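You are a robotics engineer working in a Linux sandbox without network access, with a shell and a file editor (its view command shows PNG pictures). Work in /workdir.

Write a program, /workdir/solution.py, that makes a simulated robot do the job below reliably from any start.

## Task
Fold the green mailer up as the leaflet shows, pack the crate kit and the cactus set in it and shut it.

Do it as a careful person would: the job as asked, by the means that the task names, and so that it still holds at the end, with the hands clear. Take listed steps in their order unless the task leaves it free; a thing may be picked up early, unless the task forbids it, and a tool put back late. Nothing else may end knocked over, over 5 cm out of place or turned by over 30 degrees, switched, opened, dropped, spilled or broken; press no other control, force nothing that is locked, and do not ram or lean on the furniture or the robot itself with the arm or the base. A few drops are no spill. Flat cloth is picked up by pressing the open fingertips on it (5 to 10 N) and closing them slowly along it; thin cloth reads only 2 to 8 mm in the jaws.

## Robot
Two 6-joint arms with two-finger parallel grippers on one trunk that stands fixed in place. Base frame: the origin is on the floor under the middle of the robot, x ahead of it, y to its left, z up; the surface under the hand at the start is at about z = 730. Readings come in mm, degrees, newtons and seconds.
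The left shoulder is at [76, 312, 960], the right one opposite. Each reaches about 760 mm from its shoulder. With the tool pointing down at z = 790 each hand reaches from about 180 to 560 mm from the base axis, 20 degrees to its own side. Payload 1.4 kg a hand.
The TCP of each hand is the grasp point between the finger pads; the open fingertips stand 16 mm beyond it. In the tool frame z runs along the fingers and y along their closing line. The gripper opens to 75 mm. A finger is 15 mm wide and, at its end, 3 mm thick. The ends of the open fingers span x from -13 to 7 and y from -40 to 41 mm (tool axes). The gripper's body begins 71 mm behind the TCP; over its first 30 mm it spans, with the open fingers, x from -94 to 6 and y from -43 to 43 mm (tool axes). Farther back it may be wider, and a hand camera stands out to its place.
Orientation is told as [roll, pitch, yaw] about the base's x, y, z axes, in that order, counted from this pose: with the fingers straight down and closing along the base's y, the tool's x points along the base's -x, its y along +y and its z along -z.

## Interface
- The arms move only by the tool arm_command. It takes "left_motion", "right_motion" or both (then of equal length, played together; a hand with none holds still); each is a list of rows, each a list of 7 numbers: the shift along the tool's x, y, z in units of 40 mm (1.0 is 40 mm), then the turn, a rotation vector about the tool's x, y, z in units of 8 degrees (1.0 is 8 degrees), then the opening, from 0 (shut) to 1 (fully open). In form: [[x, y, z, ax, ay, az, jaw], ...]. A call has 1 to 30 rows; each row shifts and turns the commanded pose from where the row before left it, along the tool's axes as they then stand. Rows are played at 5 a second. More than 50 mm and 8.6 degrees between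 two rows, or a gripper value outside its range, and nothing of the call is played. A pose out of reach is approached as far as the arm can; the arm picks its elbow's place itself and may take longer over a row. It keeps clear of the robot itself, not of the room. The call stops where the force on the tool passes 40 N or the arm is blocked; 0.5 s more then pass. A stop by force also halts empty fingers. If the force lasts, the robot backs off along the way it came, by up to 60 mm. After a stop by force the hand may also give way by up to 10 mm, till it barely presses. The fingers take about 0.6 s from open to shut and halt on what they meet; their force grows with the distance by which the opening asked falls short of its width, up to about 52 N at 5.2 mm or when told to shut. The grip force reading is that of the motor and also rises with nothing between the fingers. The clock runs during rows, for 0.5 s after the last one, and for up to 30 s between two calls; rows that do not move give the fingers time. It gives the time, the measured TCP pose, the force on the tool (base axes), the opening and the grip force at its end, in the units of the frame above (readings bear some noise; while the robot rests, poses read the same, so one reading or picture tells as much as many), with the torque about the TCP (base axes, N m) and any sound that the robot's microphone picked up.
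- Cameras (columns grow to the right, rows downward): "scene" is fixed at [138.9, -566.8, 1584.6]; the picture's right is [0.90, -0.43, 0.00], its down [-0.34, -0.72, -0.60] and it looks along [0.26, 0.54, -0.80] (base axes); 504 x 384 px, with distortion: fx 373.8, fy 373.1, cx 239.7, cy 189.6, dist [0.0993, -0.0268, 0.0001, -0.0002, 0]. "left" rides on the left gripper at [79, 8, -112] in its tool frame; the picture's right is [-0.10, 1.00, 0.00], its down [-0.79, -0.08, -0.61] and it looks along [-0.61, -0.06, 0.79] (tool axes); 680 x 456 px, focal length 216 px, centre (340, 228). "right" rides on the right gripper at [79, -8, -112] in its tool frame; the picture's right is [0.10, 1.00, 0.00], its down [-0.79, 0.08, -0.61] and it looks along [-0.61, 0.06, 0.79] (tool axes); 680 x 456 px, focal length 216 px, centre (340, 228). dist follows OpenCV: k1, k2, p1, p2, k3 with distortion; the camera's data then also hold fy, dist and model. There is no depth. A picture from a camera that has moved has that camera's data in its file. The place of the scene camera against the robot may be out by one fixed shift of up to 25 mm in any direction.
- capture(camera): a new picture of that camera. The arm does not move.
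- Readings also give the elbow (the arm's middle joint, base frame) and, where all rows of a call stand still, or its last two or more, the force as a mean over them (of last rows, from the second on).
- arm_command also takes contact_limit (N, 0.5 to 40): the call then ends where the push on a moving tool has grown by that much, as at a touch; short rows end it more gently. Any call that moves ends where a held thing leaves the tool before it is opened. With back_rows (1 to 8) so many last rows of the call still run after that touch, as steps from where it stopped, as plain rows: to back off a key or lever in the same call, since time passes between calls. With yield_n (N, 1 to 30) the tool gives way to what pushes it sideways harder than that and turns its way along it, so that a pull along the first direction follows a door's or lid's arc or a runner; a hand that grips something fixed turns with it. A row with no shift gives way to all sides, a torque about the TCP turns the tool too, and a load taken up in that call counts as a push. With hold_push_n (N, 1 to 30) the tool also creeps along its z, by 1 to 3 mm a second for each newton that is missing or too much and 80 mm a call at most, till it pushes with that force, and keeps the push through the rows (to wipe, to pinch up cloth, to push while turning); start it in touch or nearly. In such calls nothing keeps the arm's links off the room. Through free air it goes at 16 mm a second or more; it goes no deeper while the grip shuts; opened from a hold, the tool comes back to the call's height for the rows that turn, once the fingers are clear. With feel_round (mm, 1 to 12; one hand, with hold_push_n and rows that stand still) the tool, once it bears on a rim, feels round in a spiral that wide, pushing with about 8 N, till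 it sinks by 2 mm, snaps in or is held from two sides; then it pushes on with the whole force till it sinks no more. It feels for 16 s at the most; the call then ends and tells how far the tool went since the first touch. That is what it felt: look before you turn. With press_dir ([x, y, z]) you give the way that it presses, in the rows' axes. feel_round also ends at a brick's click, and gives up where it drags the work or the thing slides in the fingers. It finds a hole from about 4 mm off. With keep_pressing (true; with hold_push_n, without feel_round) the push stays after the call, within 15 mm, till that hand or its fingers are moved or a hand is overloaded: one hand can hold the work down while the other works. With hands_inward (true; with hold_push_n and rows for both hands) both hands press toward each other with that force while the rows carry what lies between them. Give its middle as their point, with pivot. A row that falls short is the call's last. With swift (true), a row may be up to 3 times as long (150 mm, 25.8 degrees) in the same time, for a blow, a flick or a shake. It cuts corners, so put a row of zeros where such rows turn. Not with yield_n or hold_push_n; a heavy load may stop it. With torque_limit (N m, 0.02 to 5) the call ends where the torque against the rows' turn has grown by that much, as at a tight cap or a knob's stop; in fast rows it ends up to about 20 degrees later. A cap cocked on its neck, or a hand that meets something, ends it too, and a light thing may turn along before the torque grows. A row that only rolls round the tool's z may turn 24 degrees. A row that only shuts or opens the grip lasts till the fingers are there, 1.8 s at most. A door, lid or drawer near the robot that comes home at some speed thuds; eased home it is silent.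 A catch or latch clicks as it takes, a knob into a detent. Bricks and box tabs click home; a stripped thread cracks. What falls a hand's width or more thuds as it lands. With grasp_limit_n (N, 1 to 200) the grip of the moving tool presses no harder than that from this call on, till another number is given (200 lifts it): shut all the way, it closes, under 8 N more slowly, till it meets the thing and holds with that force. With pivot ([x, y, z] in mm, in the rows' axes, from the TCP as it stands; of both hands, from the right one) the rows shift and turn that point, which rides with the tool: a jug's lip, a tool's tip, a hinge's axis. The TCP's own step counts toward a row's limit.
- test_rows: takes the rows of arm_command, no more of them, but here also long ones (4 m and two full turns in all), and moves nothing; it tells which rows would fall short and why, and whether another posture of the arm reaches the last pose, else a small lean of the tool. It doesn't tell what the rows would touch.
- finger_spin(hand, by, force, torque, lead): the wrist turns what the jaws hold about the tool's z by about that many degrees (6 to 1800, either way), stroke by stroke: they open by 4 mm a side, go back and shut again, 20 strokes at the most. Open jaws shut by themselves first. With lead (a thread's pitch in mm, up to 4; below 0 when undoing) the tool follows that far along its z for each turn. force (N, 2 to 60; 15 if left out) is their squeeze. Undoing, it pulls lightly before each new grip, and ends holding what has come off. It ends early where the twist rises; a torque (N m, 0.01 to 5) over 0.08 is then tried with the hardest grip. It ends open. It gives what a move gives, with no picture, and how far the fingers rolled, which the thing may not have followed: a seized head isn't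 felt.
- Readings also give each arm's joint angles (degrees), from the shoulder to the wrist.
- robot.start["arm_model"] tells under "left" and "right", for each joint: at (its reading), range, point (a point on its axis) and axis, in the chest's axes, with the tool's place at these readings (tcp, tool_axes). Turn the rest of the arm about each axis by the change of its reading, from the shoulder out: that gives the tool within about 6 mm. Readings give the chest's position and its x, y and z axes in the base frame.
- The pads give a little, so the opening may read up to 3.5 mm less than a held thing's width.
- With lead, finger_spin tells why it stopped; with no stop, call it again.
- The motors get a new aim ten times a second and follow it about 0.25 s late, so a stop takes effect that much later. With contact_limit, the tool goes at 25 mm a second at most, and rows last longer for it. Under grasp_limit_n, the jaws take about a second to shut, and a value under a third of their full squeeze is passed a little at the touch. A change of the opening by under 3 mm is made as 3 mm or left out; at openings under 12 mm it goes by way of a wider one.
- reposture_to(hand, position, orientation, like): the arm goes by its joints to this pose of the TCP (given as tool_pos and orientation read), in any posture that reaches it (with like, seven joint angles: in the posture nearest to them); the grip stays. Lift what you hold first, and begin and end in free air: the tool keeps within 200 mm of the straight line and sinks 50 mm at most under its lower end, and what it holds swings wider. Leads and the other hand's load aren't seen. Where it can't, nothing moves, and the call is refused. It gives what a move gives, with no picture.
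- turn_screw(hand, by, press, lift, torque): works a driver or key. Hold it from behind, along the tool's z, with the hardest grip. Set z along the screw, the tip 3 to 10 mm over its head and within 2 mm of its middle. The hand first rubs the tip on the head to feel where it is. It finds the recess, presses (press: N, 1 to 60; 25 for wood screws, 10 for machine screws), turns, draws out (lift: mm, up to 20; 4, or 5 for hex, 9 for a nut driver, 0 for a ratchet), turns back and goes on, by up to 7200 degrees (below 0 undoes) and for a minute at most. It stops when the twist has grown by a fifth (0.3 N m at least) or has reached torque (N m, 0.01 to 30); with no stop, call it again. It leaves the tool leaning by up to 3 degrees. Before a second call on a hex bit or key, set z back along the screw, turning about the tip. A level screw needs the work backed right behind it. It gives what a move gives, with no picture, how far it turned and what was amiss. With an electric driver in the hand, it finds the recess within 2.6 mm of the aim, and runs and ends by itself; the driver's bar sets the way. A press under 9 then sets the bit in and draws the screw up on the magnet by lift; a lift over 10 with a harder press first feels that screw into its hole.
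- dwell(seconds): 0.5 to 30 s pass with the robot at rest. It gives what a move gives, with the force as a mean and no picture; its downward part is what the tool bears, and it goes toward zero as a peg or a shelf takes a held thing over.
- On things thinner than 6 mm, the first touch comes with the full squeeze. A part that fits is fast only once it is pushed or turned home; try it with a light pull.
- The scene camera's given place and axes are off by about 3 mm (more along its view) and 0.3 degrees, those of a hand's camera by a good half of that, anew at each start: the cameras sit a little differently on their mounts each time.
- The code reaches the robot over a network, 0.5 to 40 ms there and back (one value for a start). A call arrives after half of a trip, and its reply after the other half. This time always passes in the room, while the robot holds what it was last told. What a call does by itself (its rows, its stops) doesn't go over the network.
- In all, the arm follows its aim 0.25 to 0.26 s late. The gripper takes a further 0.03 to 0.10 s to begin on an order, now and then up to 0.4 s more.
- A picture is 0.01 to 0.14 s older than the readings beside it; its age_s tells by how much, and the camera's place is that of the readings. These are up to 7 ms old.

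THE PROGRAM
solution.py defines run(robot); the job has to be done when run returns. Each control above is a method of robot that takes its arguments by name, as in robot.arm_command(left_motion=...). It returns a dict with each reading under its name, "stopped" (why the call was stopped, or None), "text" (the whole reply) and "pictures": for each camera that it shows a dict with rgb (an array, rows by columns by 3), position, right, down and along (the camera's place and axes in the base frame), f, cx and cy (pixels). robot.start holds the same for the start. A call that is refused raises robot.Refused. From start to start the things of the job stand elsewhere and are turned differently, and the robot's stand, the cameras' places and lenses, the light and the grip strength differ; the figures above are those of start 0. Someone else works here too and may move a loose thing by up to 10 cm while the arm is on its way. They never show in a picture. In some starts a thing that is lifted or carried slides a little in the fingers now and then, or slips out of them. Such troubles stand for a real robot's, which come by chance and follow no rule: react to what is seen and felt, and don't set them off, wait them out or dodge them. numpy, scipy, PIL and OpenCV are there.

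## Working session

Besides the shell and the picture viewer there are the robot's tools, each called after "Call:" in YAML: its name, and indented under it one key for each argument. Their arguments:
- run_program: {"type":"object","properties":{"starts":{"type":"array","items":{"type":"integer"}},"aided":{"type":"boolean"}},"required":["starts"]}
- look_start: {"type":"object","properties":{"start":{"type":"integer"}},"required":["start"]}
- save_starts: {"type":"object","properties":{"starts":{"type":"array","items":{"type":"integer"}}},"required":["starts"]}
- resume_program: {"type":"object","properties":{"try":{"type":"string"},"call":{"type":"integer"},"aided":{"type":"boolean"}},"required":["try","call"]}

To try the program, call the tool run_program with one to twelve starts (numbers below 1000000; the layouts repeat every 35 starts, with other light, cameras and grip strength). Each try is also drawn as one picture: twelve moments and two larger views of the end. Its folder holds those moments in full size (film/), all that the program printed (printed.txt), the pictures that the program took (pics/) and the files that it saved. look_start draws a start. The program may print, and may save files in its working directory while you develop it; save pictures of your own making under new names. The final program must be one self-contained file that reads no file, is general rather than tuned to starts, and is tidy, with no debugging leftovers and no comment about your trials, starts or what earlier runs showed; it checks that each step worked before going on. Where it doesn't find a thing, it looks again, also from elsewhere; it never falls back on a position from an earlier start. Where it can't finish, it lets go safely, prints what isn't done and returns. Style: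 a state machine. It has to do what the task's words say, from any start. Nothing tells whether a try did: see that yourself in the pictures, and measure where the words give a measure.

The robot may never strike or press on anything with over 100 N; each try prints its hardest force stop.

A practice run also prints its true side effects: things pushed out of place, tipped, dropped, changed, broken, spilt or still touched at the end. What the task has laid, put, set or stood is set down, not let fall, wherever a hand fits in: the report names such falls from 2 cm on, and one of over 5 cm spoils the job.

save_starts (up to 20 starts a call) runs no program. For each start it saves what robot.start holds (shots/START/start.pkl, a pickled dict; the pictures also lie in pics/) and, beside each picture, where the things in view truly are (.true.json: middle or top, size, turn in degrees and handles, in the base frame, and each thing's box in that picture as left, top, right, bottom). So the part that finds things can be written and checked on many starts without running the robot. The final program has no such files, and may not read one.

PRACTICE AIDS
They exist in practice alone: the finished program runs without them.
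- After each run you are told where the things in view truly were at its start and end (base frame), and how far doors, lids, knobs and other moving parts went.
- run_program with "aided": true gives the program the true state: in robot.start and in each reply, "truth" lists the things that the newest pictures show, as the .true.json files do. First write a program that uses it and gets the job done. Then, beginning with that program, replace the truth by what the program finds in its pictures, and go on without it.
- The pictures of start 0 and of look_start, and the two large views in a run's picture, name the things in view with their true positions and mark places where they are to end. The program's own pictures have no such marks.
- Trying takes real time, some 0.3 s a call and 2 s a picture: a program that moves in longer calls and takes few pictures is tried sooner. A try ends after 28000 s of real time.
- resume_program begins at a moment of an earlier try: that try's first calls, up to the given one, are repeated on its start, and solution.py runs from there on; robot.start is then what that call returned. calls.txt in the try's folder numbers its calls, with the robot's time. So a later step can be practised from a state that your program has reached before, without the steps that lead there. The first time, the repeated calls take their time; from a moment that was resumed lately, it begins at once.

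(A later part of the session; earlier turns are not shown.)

```bash
cd /workdir && cat src/a_core.py src/b_view.py
```

```text
"""Folds a roll-end mailer, packs two small boxes in it and shuts it."""
import re
from collections import namedtuple
from contextlib import suppress
from functools import partial

import cv2
import numpy as np
from scipy.optimize import least_squares, minimize

# ---------------------------------------------------------------- geometry
TABLE_Z = 730.0
TIP = 16.0  # the fingertips stand this far beyond the TCP
DOWN = np.diag([-1.0, 1.0, -1.0])
EX, EY, EZ = np.eye(3)
HANDS = ("left", "right")


class Trouble(Exception):
    """A step that did not work."""


def vec(*a):
    return np.array(a, float)


def unit(v):
    v = np.asarray(v, float)
    return v / np.linalg.norm(v)


def rotv(v):
    """Rotation matrix of a rotation vector in radians."""
    return cv2.Rodrigues(np.asarray(v, float))[0]


def logm(R):
    return cv2.Rodrigues(np.ascontiguousarray(R))[0].ravel()


def turn(axis, deg):
    return rotv(np.asarray(axis, float) * np.radians(deg))


def from_rpy(r, p, y):
    return turn(EZ, y) @ turn(EY, p) @ turn(EX, r) @ DOWN


def to_rpy(R):
    M = R @ DOWN.T
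    return np.degrees([np.arctan2(M[2, 1], M[2, 2]), -np.arcsin(M[2, 0]), np.arctan2(M[1, 0], M[0, 0])])


def sin(deg):
    return np.sin(np.radians(deg))


def cos(deg):
    return np.cos(np.radians(deg))


def wrap(deg):
    return (deg + 180.0) % 360.0 - 180.0


def tool_frame(along, back):
    """Tool axes: fingers along `along`, the camera's side toward `back`."""
    z = unit(along)
    x = unit(np.asarray(back, float) - z * (z @ back))
    return np.column_stack([x, np.cross(z, x), z])


# ---------------------------------------------------------------- one arm
JOINTS = [0, 1, 3, 4, 5, 6]
GAIN = vec(80, 80, 80, 10, 10, 10)  # N m per radian
LAG = vec(0.17, 0.6, 0.3, 0.25, 0.35, 0.2)  # degrees that friction holds a joint back
# corners of the hand and its camera, from the fingertips; they keep ahead of or above the robot's stand
CORNERS = np.array([(x, s * y, -z) for s in (-1, 1) for x, y, z in ((102, 24, 112), (102, 24, 160), (-96, 46, 85), (-96, 46, 120))])
STAND_X, STAND_Z = 190.0, 880.0
# calibration: joint offsets, camera shift and turn, sag under weight, backlash
CAL_MEAN = np.r_[np.zeros(12), 0, 0.03, 0.08, 0.35, 0.1, 0, -0.12, np.zeros(5)]
CAL_SPREAD = np.r_[[2.0] * 6, [1.5] * 3, [0.2] * 3, 0.01, 0.03, 0.06, 0.2, 0.2, 0.01, [0.08] * 6]


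class Arm:
    """Kinematics of one arm, with the difference between read and true pose."""

    def __init__(self, start, side):
        model = start["arm_model"][side]
        chest = np.array(start["chest position"], float)
        self.side = side
        self.sign = 1 if side == "left" else -1
        self.q0 = np.array(model["at"])[JOINTS]
        self.limits = np.array(model["range"])[JOINTS]
        self.points = np.array(model["point"])[JOINTS] + chest
        self.axes = np.array([unit(a) for a in np.array(model["axis"])[JOINTS]])
        self.tcp0 = np.array(model["tcp"]) + chest
        u, _, vt = np.linalg.svd(np.array(model["tool_axes"]).T)
        self.rot0 = u @ vt
        self.cal = CAL_MEAN.copy()
        self.way = np.zeros(6)  # the way that each joint last went
        self.lag = LAG.copy()
        self.jaw = 1.0
        self.q = self.q0.copy()
        self.read(start)
        self.sync()

    def chain(self, q):
        R, t = np.eye(3), np.zeros(3)
        points, axes = np.zeros((6, 3)), np.zeros((6, 3))
        for i in range(6):
            points[i], axes[i] = R @ self.points[i] + t, R @ self.axes[i]
            step = rotv(self.axes[i] * np.radians(q[i] - self.q0[i]))
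            t = t + R @ (self.points[i] - step @ self.points[i])
            R = R @ step
        return R @ self.tcp0 + t, R @ self.rot0, points, axes

    def fk(self, q):
        return self.chain(q)[:2]

    def ik(self, p, R, q=None):
        """Joint angles for a TCP pose, or None."""
        if q is None:
            d = p - self.points[0]
            q = vec(-self.sign * np.degrees(np.arctan2(d[1], d[0])), 45, 70, 50, 90, 0)
            Rq = self.fk(q)[1]
            q[5] = self.sign * np.degrees(np.arctan2(R[:, 0] @ Rq[:, 1], R[:, 0] @ Rq[:, 0])) * (Rq[:, 2] @ self.chain(q)[3][5]) * self.sign
        q = np.array(q, float)
        for _ in range(40):
            pc, Rc, points, axes = self.chain(q)
            err = np.r_[p - pc, 200 * logm(R @ Rc.T)]
            if np.abs(err).max() < 0.02:
                return q
            jac = np.vstack([np.cross(axes, pc - points).T, 200 * axes.T])
            dq = np.degrees(np.linalg.solve(jac.T @ jac + 25 * np.eye(6), jac.T @ err))
            q = q + dq * min(1.0, 25 / np.abs(dq).max())
        return None

    def margin(self, q):
        """Degrees from the nearest joint limit."""
        if q is None:
            return -99.0
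        return min((q - self.limits[:, 0]).min(), (self.limits[:, 1] - q).min())

    def weight_torque(self, q):
        p, R, pts, axes = self.chain(q)
        middles = [(pts[1] + pts[2]) / 2, (pts[2] + pts[3]) / 2, pts[4], p - R @ vec(40, 0, 110)]
        torque = np.zeros(6)
        for middle, kg, n in zip(middles, (1.3, 1.0, 0.8, 0.7), (2, 3, 4, 6)):
            d = middle - pts[:n]
            torque[:n] += 0.0098 * kg * (d[:, 0] * axes[:n, 1] - d[:, 1] * axes[:n, 0])
        return torque

    def slack(self, q, way, cal=None, torque=None):
        """True minus read joint angles."""
        cal = self.cal if cal is None else cal
        torque = self.weight_torque(q) if torque is None else torque
        return cal[:6] + cal[12:18] * torque + cal[18:24] * way

    def read(self, reply):
        s = self.side
        self.read_pose = np.array(reply[s + "_tool_pos"], float), from_rpy(*reply[s + "_orientation"])
        rough = np.array(reply[s + "_joint angles"], float)[JOINTS]
        fine = self.ik(*self.read_pose, rough)
        self.q = rough if fine is None else (rough + fine) / 2
        self.gap = reply[s + "_finger_gap"]
        self.force = np.array(reply[s + "_wrist_force"], float)

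    def sync(self):
        """Takes the commanded pose to be where the arm is."""
        self.cmd = self.read_pose
        self.q_cmd = self.q.copy()
        self.q_aim = self.q.copy()
        self.push = np.zeros(4)
        self.trim = np.zeros(6)  # how far the commands lead, to bear an unforeseen load

    def pose(self):
        """True place of the fingertips and the tool's axes."""
        return self.pose_at(self.q)

    def pose_at(self, q):
        p, R = self.fk(q + self.slack(q, self.way))
        return p + TIP * R[:, 2], R

    def aim(self):
        return self.pose_at(self.q_aim)

    def hulls(self, whole):
        """Corner points of convex pieces that enclose the hand, or the whole arm."""
        tip, R = self.pose()

        def slab(x0, x1, y0, y1, z):
            return [tip + R @ vec(x, y, -z) for x in (x0, x1) for y in (y0, y1)]

        half = self.gap / 2
        out = [slab(-96, 8, -46, 46, 85) + slab(-96, 8, -46, 46, 120), slab(-80, -8, -36, 36, 120) + slab(-80, -8, -36, 36, 175)]
        for s in (-1, 1):
            knee = slab(-28, 7, s * half, s * (half + 13), 35)
            out += [slab(-8, 7, s * half, s * (half + 4), -1) + knee, knee + slab(-90, 7, s * half * 0.3, s * (half * 0.3 + 34), 85)]
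        if whole:
            out.append(slab(-20, 102, -24, 24, 112) + slab(-20, 102, -24, 24, 160))
            joints = self.chain(self.q + self.cal[:6])[2]
            ball = 55 * np.vstack([np.eye(3), -np.eye(3), np.mgrid[-1:2:2, -1:2:2, -1:2:2].reshape(3, -1).T * 0.58])
            out += [np.vstack([a + ball, b + ball]) for a, b in zip(joints, joints[1:])]
        return [np.array(points) for points in out]

    def solve(self, tip, R, q=None):
        """Joint readings at which the fingertips truly have this pose, or None."""
        q = self.ik(tip - TIP * R[:, 2], R, q)
        if q is None:
            return None
        return q - self.slack(q - self.slack(q, self.way), self.way)

    def reach(self, tip, R):
        """How much room a pose leaves to the joints' limits and to the stand."""
        corners = tip + CORNERS @ R.T
        return min(self.margin(self.solve(tip, R)), np.maximum(corners[:, 0] - STAND_X, corners[:, 2] - STAND_Z).min() / 2)

    def reaching(self, tip, pitch=0.0, twist=np.eye(3)):
        """Tool axes that point away from the shoulder, pitched no farther than it takes to get there; or None."""
        bearing = np.degrees(np.arctan2(*(tip - self.points[0])[1::-1]))
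        tools = (turn(EZ, bearing) @ turn(EY, pitch - more) @ twist @ DOWN for more in range(0, 65, 5))
        return next((R for R in tools if self.reach(tip, R) > 8), None)

    def row(self, q, push, jaw):
        """The next row: aims at joint angles q, ahead of friction, pushing with `push` newtons."""
        self.way = np.clip(self.way + (q - self.q_aim) / 0.1, -1, 1)
        self.q_aim, self.push, self.jaw = q, push, jaw
        return self.row_to(q + self.way * self.lag + self.trim + self.wind_up(q, push))

    def wind_up(self, q, push):
        if not push.any():
            return np.zeros(6)
        p, R, points, axes = self.chain(q)
        spot = p + TIP * R[:, 2] + push[3] * R[:, 1]
        return np.degrees(np.cross(axes, spot - points) @ push[:3] / 1000 / GAIN)

    def row_to(self, q_cmd):
        q_cmd = np.clip(q_cmd, self.limits[:, 0] + 0.5, self.limits[:, 1] - 0.5)
        p0, R0 = self.cmd
        p, R = self.fk(q_cmd)
        shift, spin = R0.T @ (p - p0), np.degrees(logm(R0.T @ R))
        share = min(1.0, 49 / max(np.linalg.norm(shift), 1e-9), 8.5 / max(np.linalg.norm(spin), 1e-9))
        shift, spin = shift * share, spin * share
        self.cmd = p0 + R0 @ shift, R0 @ rotv(np.radians(spin))
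        self.q_cmd = q_cmd
        return [float(x) for x in (*(shift / 40), *(spin / 8), self.jaw)]

    def learn_lag(self):
        """At rest in free air: notes how far each joint stays behind its command."""
        seen = np.clip((self.q_cmd - self.q) * self.way, 0.4 * LAG, 1.8 * LAG)
        moved = (np.abs(self.way) > 0.99) & (np.abs(self.q_aim - self.q) < 0.8)
        self.lag += 0.15 * moved * (seen - self.lag)

    def mend_row(self):
        """A row that takes out what is left between aim and reading."""
        err = self.q_aim - self.q
        q_cmd = self.q_cmd.copy()
        for j in np.flatnonzero(np.abs(err) > vec(0.06, 0.06, 0.07, 0.12, 0.15, 0.3)):
            way = np.sign(err[j])
            if way * (self.q_cmd[j] - self.q[j]) > 0.5 * self.lag[j]:
                q_cmd[j] += err[j]
            else:
                q_cmd[j] = self.q_aim[j] + 0.9 * way * self.lag[j]
            self.way[j] = way
        return self.row_to(q_cmd)


class Way:
    """A waypoint: fingertips' place, tool axes, and how to get there."""

    def __init__(self, tip=None, R=None, jaw=None, push=None, speed=30.0, rows=1, joints=False):
        self.tip, self.R, self.jaw, self.push = tip, R, jaw, push
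        self.speed, self.rows, self.joints = speed, rows, joints


# ---------------------------------------------------------------- both arms
class Rig:
    """Plays waypoints on both arms."""

    def __init__(self, robot):
        self.robot = robot
        self.reply = robot.start
        self.arm = {side: Arm(robot.start, side) for side in HANDS}
        self.clicks = 0
        self.scene_mend = None

    def plan(self, arm, ways):
        """Joint angles, push and opening for each row of a list of waypoints."""
        steps = []
        q, push, jaw = arm.q_aim, arm.push, arm.jaw
        tip, R = arm.aim()
        for way in ways:
            tip1 = tip if way.tip is None else np.asarray(way.tip, float)
            R1 = R if way.R is None else way.R
            push1 = push if way.push is None else np.r_[way.push, 0.0][:4]
            jaw1 = jaw if way.jaw is None else way.jaw
            spin = logm(R.T @ R1)
            n = max(way.rows, np.linalg.norm(tip1 - tip) / way.speed,
                    np.degrees(np.linalg.norm(spin)) / min(7.0, way.speed * 0.6))
            q_from, q_to = q, arm.solve(tip1, R1) if way.joints else None
            if way.joints:
                if arm.margin(q_to) < 1:
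                    raise Trouble("the %s hand cannot reach %s" % (arm.side, np.round(tip1)))
                poses = [arm.fk(q + (q_to - q) * k / 8) for k in range(9)]
                n = max([n] + [8 * max(np.linalg.norm(b[0] - a[0]) / way.speed,
                                       np.degrees(np.linalg.norm(logm(a[1].T @ b[1]))) / 7)
                               for a, b in zip(poses, poses[1:])])
            n = int(np.ceil(n - 1e-6))
            for k in range(1, n + 1):
                s = k / n
                if way.joints:
                    q = q_from + (q_to - q_from) * s
                elif way.tip is not None or way.R is not None:
                    q = arm.solve(tip + (tip1 - tip) * s, R @ rotv(spin * s), q)
                    if arm.margin(q) < 0.5:
                        raise Trouble("the %s hand cannot reach %s" % (arm.side, np.round(tip1)))
                steps.append((q, push + (push1 - push) * s, jaw + (jaw1 - jaw) * s))
            tip, R, push, jaw = tip1, R1, push1, jaw1
        return steps

    def take_in(self, reply):
        self.reply = reply
        self.clicks += reply["text"].count("click")
        for arm in self.arm.values():
            arm.read(reply)

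    def send(self, rows, **options):
        """Plays rows and tells how many were done: fewer only if the fingers lost touch with something."""
        self.take_in(self.robot.arm_command(**{side + "_motion": r for side, r in rows.items()}, **options))
        stop, text = self.reply["stopped"], self.reply["text"]
        if not stop:
            if any(float(x) > 7 for pair in re.findall(r"short by ([\d.]+) mm and ([\d.]+)", text) for x in pair):
                raise Trouble("a pose is out of reach")
            return max(len(r) for r in rows.values())
        for arm in self.arm.values():  # a stop resets the commanded poses of both arms
            arm.cmd = arm.read_pose
        for side in rows:
            self.arm[side].sync()
        if "left the tool" not in stop:
            raise Trouble("a move was cut short: " + stop)
        for side in set(HANDS) - set(rows):
            self.send({side: [self.arm[side].row_to(self.arm[side].q_cmd) for _ in range(3)]})
        return int(re.search(r"stopped in row (\d+)", text + "stopped in row 1").group(1)) - 1

    def move(self, left=(), right=(), free=False, carrying=False, **options):
        """Plays the waypoints; `free` says that the hands end in free air, `carrying` that a thing must stay in them."""
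        plans = {side: self.plan(self.arm[side], ways) for side, ways in zip(HANDS, (left, right)) if ways}
        first, total, stops = 0, max(len(p) for p in plans.values()), 0
        while first < total:
            count = min(30, total - first)
            rows = {}
            for side, steps in plans.items():
                arm = self.arm[side]
                if first < len(steps):
                    part = [arm.row(*step) for step in steps[first:first + count]]
                    rows[side] = part + [[0.0] * 6 + [arm.jaw]] * (count - len(part))
            done = self.send(rows, **options)
            first, stops = first + done, stops + (done < count)
            if stops > (0 if carrying else 5):
                raise Trouble("something slipped from the fingers")
        if free:
            for side in plans:
                self.arm[side].learn_lag()

    def go(self, side, *ways, **options):
        self.move(**{side: ways}, **options)

    def settle(self, *sides, within=0.8, tries=3):
        """In free air: corrects until the fingertips are where they were aimed."""
        for _ in range(tries):
            off = [s for s in sides if np.linalg.norm(self.arm[s].pose()[0] - self.arm[s].aim()[0]) > within]
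            if not off:
                return
            self.send({s: [self.arm[s].mend_row()] for s in off})

    def anchor(self, side):
        """Gives the commanded pose outright, since rows only tell its changes and their errors add up."""
        place, R = self.arm[side].cmd
        with suppress(self.robot.Refused):
            self.take_in(self.robot.reposture_to(hand=side, position=place.tolist(), orientation=to_rpy(R).tolist(),
                                                 like=self.reply[side + "_joint angles"]))

    def halt(self, side):
        """Lets an arm stay where it is, without pushing."""
        self.arm[side].sync()
        self.anchor(side)

    def wait(self, seconds):
        self.take_in(self.robot.dwell(seconds=seconds))

    def picture(self, name):
        return self.robot.capture(camera=name)["pictures"][name]

    def look(self, name):
        return View(name, self.picture(name), self.arm, self.scene_mend)


# ---------------------------------------------------------------- pictures
class View:
    """A picture with its camera; a hand's camera is placed by the arm's calibration."""

    def __init__(self, name, picture, arms, mend=None):
        self.name = name
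        self.rgb = np.asarray(picture["rgb"])
        self.f = vec(picture["f"], picture.get("fy", picture["f"]))
        self.centre = vec(picture["cx"], picture["cy"])
        self.dist = np.asarray(picture.get("dist", np.zeros(5)), float)
        u, _, vt = np.linalg.svd(np.column_stack([picture[k] for k in ("right", "down", "along")]))
        self.R, self.p = u @ vt, np.array(picture["position"], float)
        self.arm = arm = arms.get(name)
        if arm is not None:
            tcp, tool = arm.read_pose
            self.mount = tool.T @ self.R, tool.T @ (self.p - tcp)
            self.q, self.way = arm.q.copy(), arm.way.copy()
            self.torque = arm.weight_torque(self.q)
            self.R, self.p = self.placed(arm.cal)
        elif mend is not None:
            self.R, self.p = mend[0] @ self.R, self.p + mend[1]
        self.nudge = np.zeros(6)
        self.free = self.unhidden(arms)
        f = self.rgb.astype(np.float32)
        self.green = cv2.GaussianBlur((f[..., 1] - f[..., 0]) / (f.sum(-1) + 20), (0, 0), 0.7)
        self.mix = f[..., 1] - 0.85 * f[..., 0]
        self.shade = cv2.GaussianBlur(np.log(f.sum(-1) + 30), (0, 0), 0.7)

    def placed(self, cal):
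        tcp, tool = self.arm.fk(self.q + self.arm.slack(self.q, self.way, cal, self.torque))
        return tool @ rotv(np.radians(cal[9:12])) @ self.mount[0], tcp + tool @ (self.mount[1] + cal[6:9])

    def mend(self, nudge):
        """Shifts (mm) and turns (degrees) the camera by `nudge` from where it was placed."""
        step, self.nudge = nudge - self.nudge, nudge
        self.R, self.p = rotv(np.radians(step[3:])) @ self.R, self.p + step[:3]

    def unhidden(self, arms):
        """1 where the robot itself does not hide the scene."""
        mask = np.ones(self.rgb.shape[:2], np.uint8)
        for arm in arms.values():
            for hull in arm.hulls(whole=arm is not self.arm):
                hull = hull[(hull - self.p) @ self.R[:, 2] > 8]
                if len(hull) > 2:
                    uv = np.clip(self.project(hull), -3000, 3000).astype(np.int32)
                    cv2.fillConvexPoly(mask, cv2.convexHull(uv), 0)
        return cv2.erode(mask, np.ones((7, 7), np.uint8), borderValue=0).astype(np.float32)

    def project(self, points, R=None, p=None):
        c = (points - (self.p if p is None else p)) @ (self.R if R is None else R)
        xy = c[..., :2] / np.maximum(c[..., 2:], 1.0)
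        if self.dist.any():
            r2 = np.minimum((xy * xy).sum(-1, keepdims=True), 2.0)
            xy = xy * (1 + self.dist[0] * r2 + self.dist[1] * r2 * r2)
        return xy * self.f + self.centre

    def rays(self, uv):
        seen = xy = (uv - self.centre) / self.f
        for _ in range(4 * self.dist.any()):
            r2 = np.minimum((xy * xy).sum(-1, keepdims=True), 2.0)
            xy = seen / (1 + self.dist[0] * r2 + self.dist[1] * r2 * r2)
        return np.concatenate([xy, np.ones_like(xy[..., :1])], -1) @ self.R.T

    def on_plane(self, uv, z):
        rays = self.rays(uv)
        return self.p + rays * ((z - self.p[2]) / np.minimum(rays[..., 2:], -1e-3))

    def edges(self, uv, normal, reach):
        """Pixels along each normal to where the green ends, and whether it does."""
        s = np.arange(-reach - 3, reach + 3.01, 0.5)
        line = uv[:, None] + s[None, :, None] * normal[:, None]
        g = sample(self.green, line)
        before, after = g[:, :-12], np.minimum.reduce([g[:, k:len(s) - 12 + k] for k in (8, 10, 12)])
        valid = (before > GREEN) & (after < 0.45 * before) & (sample(self.free, line)[:, 6:-6] > 0.99)
        score = valid * (g[:, 4:-8] - g[:, 8:-4]) * (1 - 0.4 * np.abs(s[6:-6]) / reach)
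        k, rows = score.argmax(1), np.arange(len(uv))[:, None]
        window = sample(self.mix, line)[rows, k[:, None] + np.arange(13)]
        window[:, 6:] = np.minimum.accumulate(window[:, 6:], axis=1)
        share = (window - window[:, -1:]) / np.maximum(window[:, :1] - window[:, -1:], 1e-3)
        return s[k] + 0.5 * (np.clip(share, 0, 1).sum(1) - 0.5), score.max(1) > 0.02

    def contrast(self, uv, normal):
        """From 0 to 1: how plainly card stands out against card at these pixels, by its shade or its cut edge."""
        line = uv[:, None] + np.arange(-3, 3.1)[None, :, None] * normal[:, None]
        shade, green = sample(self.shade, line), sample(self.green, line)
        step = np.abs(shade[:, 3:] - shade[:, :-3])[:, 1:-1].max(1)
        dip = np.minimum(green[:, 0], green[:, -1]) - green[:, 2:-1].min(1)
        return np.clip(np.maximum(step / 0.08, dip / 0.025) - 0.3, 0, 1)


GREEN = 0.05  # the least green index of the card


def sample(image, uv):
    flat = np.clip(uv, -9, 9999).astype(np.float32).reshape(-1, 2)
    rows = np.pad(flat, ((0, -len(flat) % 1000 or 1000), (0, 0))).reshape(-1, 1000, 2)
    return cv2.remap(image, rows, None, cv2.INTER_LINEAR).ravel()[:len(flat)].reshape(uv.shape[:-1])
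```

```bash
cd /workdir && cat src/c_model.py src/c_pack.py src/d_cal.py
```

```text
# ---------------------------------------------------------------- the mailer
# Box axes: u along the long side, v toward the lid, w up; the origin lies under the middle of the base.
CARD = 3.0
HALF_U, HALF_V = 83.2, 48.6  # the base's creases
EAR_U, WING_U = 80.0, 72.0
TOP_U, INNER_U, END_U = 141.3, 148.1, 204.5
FRONT_V, LID_V, TUCK_V, TIP_V = 106.0, 106.7, 200.3, 252.4
SIGN = {"left": -1, "right": 1}
SURE, LIKELY = 0.68, 0.5  # shares of the outline that fit a picture
OTHER = {"left": "right", "right": "left"}


def mirrored(half, flip):
    return half + [(u * flip[0], v * flip[1]) for u, v in half[::-1]]


def cut_pattern():
    """Each panel's parent, the way it lies from its crease, the crease's distance, and its outline."""
    tuck = [(67.5, TUCK_V), (67.5, 232.4), (64.8, 242.4), (57.5, 249.7), (47.5, TIP_V)]
    ear = [(EAR_U, 51.5), (120.5, 51.5), (124.8, 55.5), (124.8, 88), (99.5, 103), (EAR_U, 104)]
    wing = [(WING_U, 108.7), (82, 111), (92, 116.4), (100, 122.7), (109.5, 133), (121.2, 149), (121.2, 176.7),
            (WING_U, 194)]
    panels = {
        "base": (None, (0, 0), 0, mirrored([(HALF_U, -HALF_V), (HALF_U, HALF_V)], (-1, 1))),
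        "front": ("base", (0, -1), HALF_V, mirrored([(EAR_U, -HALF_V), (EAR_U, -FRONT_V)], (-1, 1))),
        "back": ("base", (0, 1), HALF_V, mirrored([(EAR_U, HALF_V), (EAR_U, LID_V)], (-1, 1))),
        "lid": ("back", (0, 1), LID_V, mirrored([(WING_U, LID_V), (WING_U, TUCK_V)], (-1, 1))),
        "tuck": ("lid", (0, 1), TUCK_V, mirrored(tuck, (-1, 1))),
    }
    for side, s in SIGN.items():
        for name, parent, crease, outline in (
                ("front ear", "front", EAR_U, [(u, -v) for u, v in ear]),
                ("back ear", "back", EAR_U, ear),
                ("wing", "lid", WING_U, wing),
                ("outer", "base", HALF_U, mirrored([(HALF_U, 49.8), (TOP_U, 49.8)], (1, -1))),
                ("top", side + " outer", TOP_U, mirrored([(TOP_U, 45.9), (INNER_U, 45.5)], (1, -1))),
                ("inner", side + " top", INNER_U, mirrored([(INNER_U, 45.5), (END_U, 42.6)], (1, -1)))):
            panels[side + " " + name] = (parent, (s, 0), crease, [(s * u, v) for u, v in outline])
    return panels


class Panel:
    """One flat piece of the blank, in the axes of the unfolded blank."""

    def __init__(self, name, parent, way, crease, outline):
        self.name, self.parent = name, parent
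        self.way = vec(*way, 0)
        self.hinge, self.axis = self.way * crease + EZ * CARD / 2, np.cross(self.way, EZ)
        self.corners = np.array(outline, float)
        self.sides = np.roll(self.corners, -1, 0) - self.corners
        self.normals = np.array([unit([d[1], -d[0]]) for d in self.sides])
        self.normals *= np.sign(self.normals[0] @ (self.corners[0] - self.corners.mean(0)))
        self.offsets = (self.normals * self.corners).sum(1)

    def holds(self, uv):
        return (uv @ self.normals.T < self.offsets).all(-1)

    def rim(self, panels):
        """Points along the outline, their outward normals, and whether the card is cut there."""
        rows = []
        for a, d, n in zip(self.corners, self.sides, self.normals):
            count = max(1, int(np.linalg.norm(d) / 4))
            rows += [[*(a + d * (k + 0.5) / count), 0, *n, 0] for k in range(count)]
        points, normals = np.array(rows)[:, :3], np.array(rows)[:, 3:]
        cut = ~np.any([p.holds((points + 0.8 * normals)[:, :2]) for p in panels], axis=0)
        plain = ~cut | (np.abs(points[:, :2]).min(1) > 12)  # all but the thumb notch and the tabs
        return points[plain], normals[plain], cut[plain]


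PANELS = {name: Panel(name, *data) for name, data in cut_pattern().items()}
RIMS = {name: panel.rim(PANELS.values()) for name, panel in PANELS.items()}


def lineage(name):
    return [name] + lineage(PANELS[name].parent) if PANELS[name].parent else []


class Mailer:
    """Where the mailer lies and how far each crease is folded."""

    def __init__(self, place, angles=None):
        self.place = np.array(place, float)
        self.angle = dict(angles or {name: 0.0 for name in PANELS})

    @property
    def R(self):
        return turn(EZ, self.place[2])

    def at(self, *uvw):
        return vec(*self.place[:2], TABLE_Z) + self.R @ vec(*uvw)

    def toward(self, *uvw):
        return self.R @ vec(*uvw)

    def local(self, point):
        return (point - self.at(0, 0, 0)) @ self.R

    def covers(self, point, margin):
        """Whether a panel that still lies flat comes within `margin` of a point."""
        ring = [self.local(point + margin * vec(cos(t), sin(t), 0))[:2] for t in range(0, 360, 20)]
        return any(panel.holds(np.array(ring)).any() for name, panel in PANELS.items()
                   if all(self.angle[k] < 45 for k in lineage(name)))

    def frames(self):
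        out = {"base": (self.R, self.at(0, 0, 0))}
        for name, panel in PANELS.items():
            if panel.parent:
                R, p = out[panel.parent]
                fold = turn(panel.axis, self.angle[name])
                out[name] = R @ fold, p + R @ (panel.hinge - fold @ panel.hinge)
        return out

    def depth(self, frames, origin, rays, levels):
        """How far along each ray the first panel is met."""
        nearest = np.full(len(rays), np.inf)
        for name, (R, p) in frames.items():
            o, d = (origin - p) @ R, rays @ R
            for w in levels:
                t = (w - o[2]) / (d[:, 2] + 1e-12)
                met = (t > 0) & (t < nearest) & PANELS[name].holds(o[:2] + t[:, None] * d[:, :2])
                nearest[met] = t[met]
        return nearest

    def outline(self, view, names=PANELS):
        """The rim points that this picture shows: panel, point, pixel, normal, and whether green should end there."""
        frames, parts = self.frames(), []
        for name in names:
            (R, p), (points, normals, cut) = frames[name], RIMS[name]
            face = CARD if (view.p - p) @ R[:, 2] > CARD / 2 else 0.0
            near, far = ((points + EZ * w) @ R.T + p for w in (face, CARD - face))
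            facing = np.abs((view.p - near) @ R[:, 2]) > 0.12 * np.linalg.norm(view.p - near, axis=1)
            parts.append((np.full(len(cut), list(PANELS).index(name)), near, far, normals @ R.T,
                          np.cross(normals, EZ) @ R.T, cut, facing))
        owner, near, far, out, along, cut, facing = (np.concatenate(x) for x in zip(*parts))
        uv = view.project(near)
        n = (view.project(near + along) - uv)[:, ::-1] * (1, -1)
        n /= np.linalg.norm(n, axis=1)[:, None] + 1e-9
        n *= np.sign(((view.project(near + out) - uv) * n).sum(1))[:, None]
        band = ((view.project(far) - uv) * n).sum(1)
        thick = ~cut & (band > 0)  # a fold's back is green as well
        near[thick], uv[thick] = far[thick], view.project(far[thick])
        z = (near - view.p) @ view.R[:, 2]
        ok = facing & (z > 20) & (sample(view.free, uv) > 0.99)
        owner, near, uv, n, band, cut, z = (x[ok] for x in (owner, near, uv, n, band, cut, z))
        ok = self.depth(frames, view.p, view.rays(uv), [CARD / 2]) > z - 4
        inside, close, beyond = (np.isfinite(self.depth(frames, view.p, view.rays(uv + k * n), [0.0, CARD]))
                                 for k in (-3.5, 2.0, 4.5))
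        ends = (cut & (band > 1.6)) | ~(close | beyond)
        ok &= inside & (ends | cut)
        return owner[ok], near[ok], uv[ok], n[ok], ends[ok]

    def matches(self, view, reach, names=PANELS):
        """Rim points with their panel, the pixels from there to the green's edge, and the way to it."""
        *rim, ends = self.outline(view, names)
        owner, points, uv, n = (x[ends] for x in rim)
        off, found = view.edges(uv, n, reach)
        return owner, points, np.where(found, off, np.inf), n

    def fit(self, views, loose=(), shift=10.0, names=PANELS, reaches=(12, 8, 5, 3, 2)):
        """Moves the place, the `loose` creases and, slightly, the cameras until the outline lies on the
        pictures' edges; gives the share of the outline that fits."""
        loose, own = list(loose), 3 + len(loose)
        spread = np.r_[shift, shift, shift / 3, [12.0] * len(loose), np.tile([1.2] * 3 + [0.5] * 3, len(views))]
        first = np.r_[self.place, [self.angle[k] for k in loose], np.zeros(6 * len(views))]
        moves = np.array([[k in lineage(name) for k in loose] for name in PANELS], bool)
        x = np.r_[first[:own], np.ravel([view.nudge for view in views])]
        for reach in reaches:
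            frames, rows, errors = self.frames(), [], []
            for number, view in enumerate(views):
                owner, points, off, n = self.matches(view, reach, names)
                pulls = [EX, EY, np.cross(EZ, points - self.at(0, 0, 0)) * np.radians(1)]
                for i, k in enumerate(loose):
                    (R, p), panel = frames[k], PANELS[k]
                    pulls.append(np.cross(R @ panel.axis, points - R @ panel.hinge - p)
                                 * np.radians(1) * moves[owner, i, None])
                pulls += [-EX, -EY, -EZ] + [np.cross(a, view.p - points) * np.radians(1) for a in (EX, EY, EZ)]
                uv, jac = view.project(points), np.zeros((len(n), len(x)))
                jac[:, np.r_[:own, own + 6 * number + np.arange(6)]] = np.column_stack(
                    [((view.project(points + d) - uv) * n).sum(1) for d in pulls])
                rows.append(jac)
                errors.append(off)
            off = np.concatenate(errors)
            jac, err, step = np.vstack(rows)[np.isfinite(off)], off[np.isfinite(off)], np.zeros(len(x))
            for _ in range(6):
                weight = 0.2 / (1 + ((err - jac @ step) / max(0.7, reach / 4)) ** 2)
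                normal = jac.T @ (jac * weight[:, None]) + np.diag(spread ** -2.0)
                step = np.linalg.solve(normal, jac.T @ (err * weight) + (first - x) / spread ** 2)
            x = x + step
            self.place = x[:3].copy()
            self.angle.update(zip(loose, x[3:]))
            for view, nudge in zip(views, x[own:].reshape(-1, 6)):
                view.mend(nudge)
        return (np.abs(err - jac @ step) < 1.5).sum() / max(len(off), 40)

    def support(self, view, names):
        """How many rim points of these panels lie on an edge in the picture, less those that do not."""
        _, _, uv, n, ends = self.outline(view, names)
        off, found = view.edges(uv[ends], n[ends], 4)
        return (1.75 * found * np.exp(-off ** 2 / 8) - 0.75).sum() + (1.5 * view.contrast(uv[~ends], n[~ends]) - 0.6).sum()

    def scan(self, views, name, low, high):
        """Tries one crease's angles; keeps the best and gives how many rim points speak for it."""
        names = [k for k in PANELS if name in lineage(k)]
        angles, scores = np.arange(low, high + 0.1, 2.0 if len(names) > 2 else 3.0), []
        for angle in angles:
            self.angle[name] = angle
            scores.append(sum(self.support(view, names) for view in views))
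        self.angle[name] = angles[np.argmax(scores)]
        return max(scores)

    def track(self, views, ranges, shift):
        """Finds the place and the creases that lie somewhere in their ranges; gives the share that fits."""
        steady = [k for k in PANELS if not set(lineage(k)) & set(ranges)]
        for names in (steady, PANELS):
            self.fit(views, (), shift, names)
            for name, span in ranges.items():
                self.scan(views, name, *span)
        return self.fit(views, ranges, shift, reaches=(4, 3, 2))

    def cover(self, views, places):
        """For each place: how well the mailer's shape covers green and leaves the rest free."""
        own = Mailer((0, 0, 0), self.angle).frames()
        grid = np.mgrid[-208:209:13, -104:254:13].reshape(2, -1).T + 0.1
        body = np.vstack([np.pad(grid[PANELS[name].holds(grid)], ((0, 0), (0, 1))) @ R.T + p + R[:, 2] * CARD / 2
                          for name, (R, p) in own.items()])
        c, s = np.cos(np.radians(places[:, 2:])), np.sin(np.radians(places[:, 2:]))
        points = np.stack([places[:, :1] + c * body[:, 0] - s * body[:, 1],
                           places[:, 1:2] + s * body[:, 0] + c * body[:, 1], 0 * c + body[:, 2]], -1)
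        return sum(sample(np.clip((view.green - GREEN) * 40, -1, 1) * view.free, view.project(points)).mean(1)
                   for view in views)

    def search(self, views, span, spin):
        """Looks for the mailer within `span` mm and `spin` degrees of its last place."""
        step = max(span / 12, 4.0)
        while step > 2:
            ks, turns = np.arange(-span, span + 1, step), np.arange(-spin, spin + 0.1, step / 2)
            places = self.place + np.stack(np.meshgrid(ks, ks, turns), -1).reshape(-1, 3)
            scores = np.concatenate([self.cover(views, part) for part in np.array_split(places, len(places) // 2000 + 1)])
            self.place = places[scores.argmax()]
            span, spin, step = step * 1.5, step * 0.75, step / 2.5
        return scores.max()

    def locate(self, views, ranges, shift, enough):
        """Tracks the mailer, searching ever wider while the outline does not fit; gives the share that fits."""
        guesses = [{name: angle} for name in list(ranges)[:1] for angle in np.linspace(*ranges[name], 6)] or [{}]
        best = (-1.0, None)
        for span, guess in [(0, {})] + [(span, guess) for span in (40, 110) for guess in guesses]:
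            trial = Mailer(self.place, {**self.angle, **guess})
            for view in views:
                view.mend(np.zeros(6))
            if span:
                trial.search(views, span, span / 4)
            share = trial.track(views, ranges, 10 if span else shift)
            if share > best[0] + 0.02:
                best = share, trial
            if share > enough:
                break
        if best[0] > LIKELY:
            self.place, self.angle = best[1].place, best[1].angle
        return best[0]


# ---------------------------------------------------------------- the two things to pack
TALL = 17.0
WHITE, WOOD, TAN, GREY = (205, 200, 190), (100, 72, 52), (175, 150, 95), (150, 145, 138)
ORANGE, PINK = (160, 78, 34), (170, 52, 105)


def tones(rgb):
    """Lightness and two colour balances, which shade and exposure only shift."""
    r, g, b = np.moveaxis(np.log(np.asarray(rgb, np.float32) + 12), -1, 0)
    return np.stack([g, 1.5 * (r - g), 2.0 * (b - g)], -1)


class Pack:
    """A flat carton, known by its label: patches (half width, from, to, colour) on white."""

    def __init__(self, name, side, length, width, patches):
        self.name, self.side, self.half, self.patches = name, side, vec(length, width) / 2, patches
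        self.place, self.level = None, TABLE_Z

    def at(self, x=0.0, y=0.0, z=0.0):
        return vec(*self.place[:2], self.level + z) + turn(EZ, self.place[2]) @ vec(x, y, 0)

    def label(self, xy, slant, level):
        """The tones seen at points of the top's plane along rays of this slant, and which points count."""
        top, *sides = ((np.abs(xy + k * TALL * slant) < self.half).all(-1) for k in (0, 0.3, 0.6, 0.95))
        side = np.any(sides, axis=0)
        rgb = np.where(top[..., None], WHITE, np.where(side[..., None], 0.6 * vec(*self.patches[0][3]), WOOD))
        for half, low, high, colour in self.patches:
            rgb[(np.abs(xy[..., 0]) < half) & (xy[..., 1] > low) & (xy[..., 1] < high)] = colour
        near = (np.abs(xy) < self.half + 7).all(-1)
        return tones(rgb), near if level == TABLE_Z else near & (top | side)

    def likeness(self, view, image, place, level):
        """How well the label, laid at this place, agrees with a picture's tones."""
        xy = np.mgrid[-49:49.1:1.5, -33:33.1:1.5].reshape(2, -1).T
        middle, R = vec(*place[:2], level + TALL), turn(EZ, place[2])
        ray = (middle - view.p) @ R
        drawn, near = self.label(xy, ray[:2] / -ray[2], level)
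        uv = view.project(middle + np.pad(xy[near], ((0, 0), (0, 1))) @ R.T)
        weight = sample(view.free, uv)[:, None] + 1e-6
        a, b = (x - (x * weight).sum(0) / weight.sum() for x in (drawn[near], np.stack([sample(c, uv) for c in image], -1)))
        return (a * b * weight).sum() / np.sqrt((a * a * weight).sum() * (b * b * weight).sum() + 1e-9) * min(1.0, weight.mean() / 0.6)

    def pallor(self, view, lightness, place):
        """The share of the label's surroundings that is as light as the label; on the table there is none."""
        xy = np.mgrid[-70:70.1:3, -54:54.1:3].reshape(2, -1).T
        beyond = (np.abs(xy) - self.half).max(1)
        seen = sample(lightness, view.project(vec(*place[:2], TABLE_Z + TALL) + np.pad(xy, ((0, 0), (0, 1))) @ turn(EZ, place[2]).T))
        return (seen[(beyond > 6) & (beyond < 22)] > np.percentile(seen[beyond < -2], 85) - 0.3).mean()

    def candidates(self, view, image, centre, span, level):
        """The places within `span` of the centre that look most like the label."""
        ks = np.arange(-span - 57, span + 58, 3.0)
        grid = np.stack(np.meshgrid(centre[0] + ks, centre[1] + ks, [level + TALL], indexing="ij"), -1)[:, :, 0]
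        uv = view.project(grid)
        flat = np.stack([cv2.GaussianBlur(sample(c, uv), (0, 0), 0.7) for c in image], -1)
        best, yaws = np.zeros(flat.shape[:2]), np.zeros(flat.shape[:2])
        for yaw in range(0, 360, 10):
            drawn, near = self.label(np.moveaxis(np.mgrid[-57:58:3, -57:58:3], 0, -1) @ turn(EZ, yaw)[:2, :2], np.zeros(2), level)
            near = near.astype(np.float32)
            drawn = (drawn - drawn[near > 0].mean(0)) * near[..., None]
            spread = cv2.filter2D((flat ** 2).sum(-1), -1, near) - (cv2.filter2D(flat, -1, near) ** 2).sum(-1) / near.sum()
            score = sum(cv2.filter2D(flat[..., c], -1, drawn[..., c]) for c in range(3))
            score /= np.sqrt((drawn ** 2).sum() * (np.maximum(spread, 0) + 0.03 * near.sum()))
            yaws[score > best] = yaw
            best = np.maximum(best, score)
        best *= (sample(view.free, uv) > 0.5) * np.pad(np.ones((len(ks) - 38,) * 2), 19)
        peaks = np.argwhere((best == cv2.dilate(best, np.ones((11, 11)))) & (best > 0.3))
        return [vec(*grid[i, j, :2], yaws[i, j]) for i, j in sorted(peaks, key=lambda p: -best[tuple(p)])[:4]]

    def find(self, view, centre, span, level=TABLE_Z):
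        """Looks for the label near a place; keeps and tells whether it is found."""
        image = [cv2.GaussianBlur(np.ascontiguousarray(c), (0, 0), 0.6) for c in np.moveaxis(tones(view.rgb), -1, 0)]

        def refine(first):
            return minimize(lambda place: -self.likeness(view, image, place, level), first, method="Nelder-Mead",
                            options={"initial_simplex": first + 4 * np.eye(4, 3, -1), "xatol": 0.2, "fatol": 0.002})

        fits = [refine(first) for first in self.candidates(view, image, centre, span, level)]
        # a coloured side face can pass for the label's strip, so each fit is also tried half a turn round
        fits += [refine(fit.x + turn(EZ, fit.x[2]) @ vec(0, -9, 180)) for fit in fits if -fit.fun > 0.5]
        scores = [-fit.fun - 0.5 * (level == TABLE_Z and self.pallor(view, image[0], fit.x)) for fit in fits]
        self.scores = sorted(scores)[::-1]
        if not fits or max(scores) < (0.7 if level == TABLE_Z else 0.62):
            return False
        self.place, self.level = fits[np.argmax(scores)].x, level
        return True


PACK_ROLL = 20.0


def packs():
    return (Pack("crate kit", "left", 84, 52, [(42, 15.6, 26, ORANGE), (17, -4, 14, TAN), (20, -15, -7, (180, 135, 105)), (20, -23, -17, GREY)]),
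            Pack("cactus set", "right", 56, 46, [(28, 13.8, 23, PINK), (18, -5, 9, (165, 160, 130)), (20, -14, -6, (185, 125, 145)),
                                        (19, -20, -15, GREY)]))


# ---------------------------------------------------------------- calibration on the flat blank
def lock_on(view, box, shift=50.0, tilt=10.0):
    """Moves the view's camera until the outline fits; gives the matched points in the box's axes."""
    first_R, first_p = view.R, view.p
    x, spread = np.zeros(6), np.repeat([shift, np.radians(tilt)], 3)
    for reach in (20, 12, 6, 3, 2):
        _, points, off, n = box.matches(view, reach)
        found = np.isfinite(off)
        points, n = points[found], n[found]
        target = view.project(points) + off[found, None] * n
        if len(points) < 30:
            return None

        def misfit(y):
            err = ((view.project(points, rotv(y[3:]) @ first_R, first_p + y[:3]) - target) * n).sum(1)
            return np.r_[err, y / spread]

        fit = least_squares(misfit, x, loss="cauchy", f_scale=max(0.5, reach / 5), x_scale=spread, max_nfev=12)
        x = fit.x
        view.R, view.p = rotv(x[3:]) @ first_R, first_p + x[:3]
    good = np.abs(fit.fun[:-6]) < 1.0
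    if good.sum() < max(40, 0.5 * len(off)):
        return None
    return box.local(points[good]), target[good], n[good]


def calibrate(arms, shots, touches, place):
    """Fits both arms and the blank's place to pictures and touches; drops pictures that disagree and gives the place."""
    part = {"left": slice(0, 24), "right": slice(24, 48)}

    def misfit(x):
        out = [(x[:48] - np.tile(CAL_MEAN, 2)) / np.tile(CAL_SPREAD, 2)]
        box = Mailer(x[48:])
        for side, q, way, height in touches:
            tcp, tool = arms[side].fk(q + arms[side].slack(q, way, x[part[side]]))
            out.append([(tcp[2] + TIP * tool[2, 2] - height) / 0.4])
        for view, (points, target, n) in shots:
            uv = view.project(points @ box.R.T + box.at(0, 0, 0), *view.placed(x[part[view.name]]))
            out.append(((uv - target) * n).sum(1) * 4 / np.sqrt(len(n)))
        return np.concatenate(out)

    while shots:
        fit = least_squares(misfit, np.r_[arms["left"].cal, arms["right"].cal, place],
                            x_scale=np.r_[np.tile(CAL_SPREAD, 2), np.ones(3)], max_nfev=8)
        ends = np.cumsum([48 + len(touches)] + [len(n) for _, (_, _, n) in shots])
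        pixels = [np.linalg.norm(errors) / 4 for errors in np.split(fit.fun, ends)[1:-1]]
        note("calibrated", np.round(pixels, 1).tolist(), fit.x[48:])
        if max(pixels) < 1.5:
            for side in HANDS:
                arms[side].cal = fit.x[part[side]]
            return fit.x[48:]
        del shots[int(np.argmax(pixels))]
    return place
```

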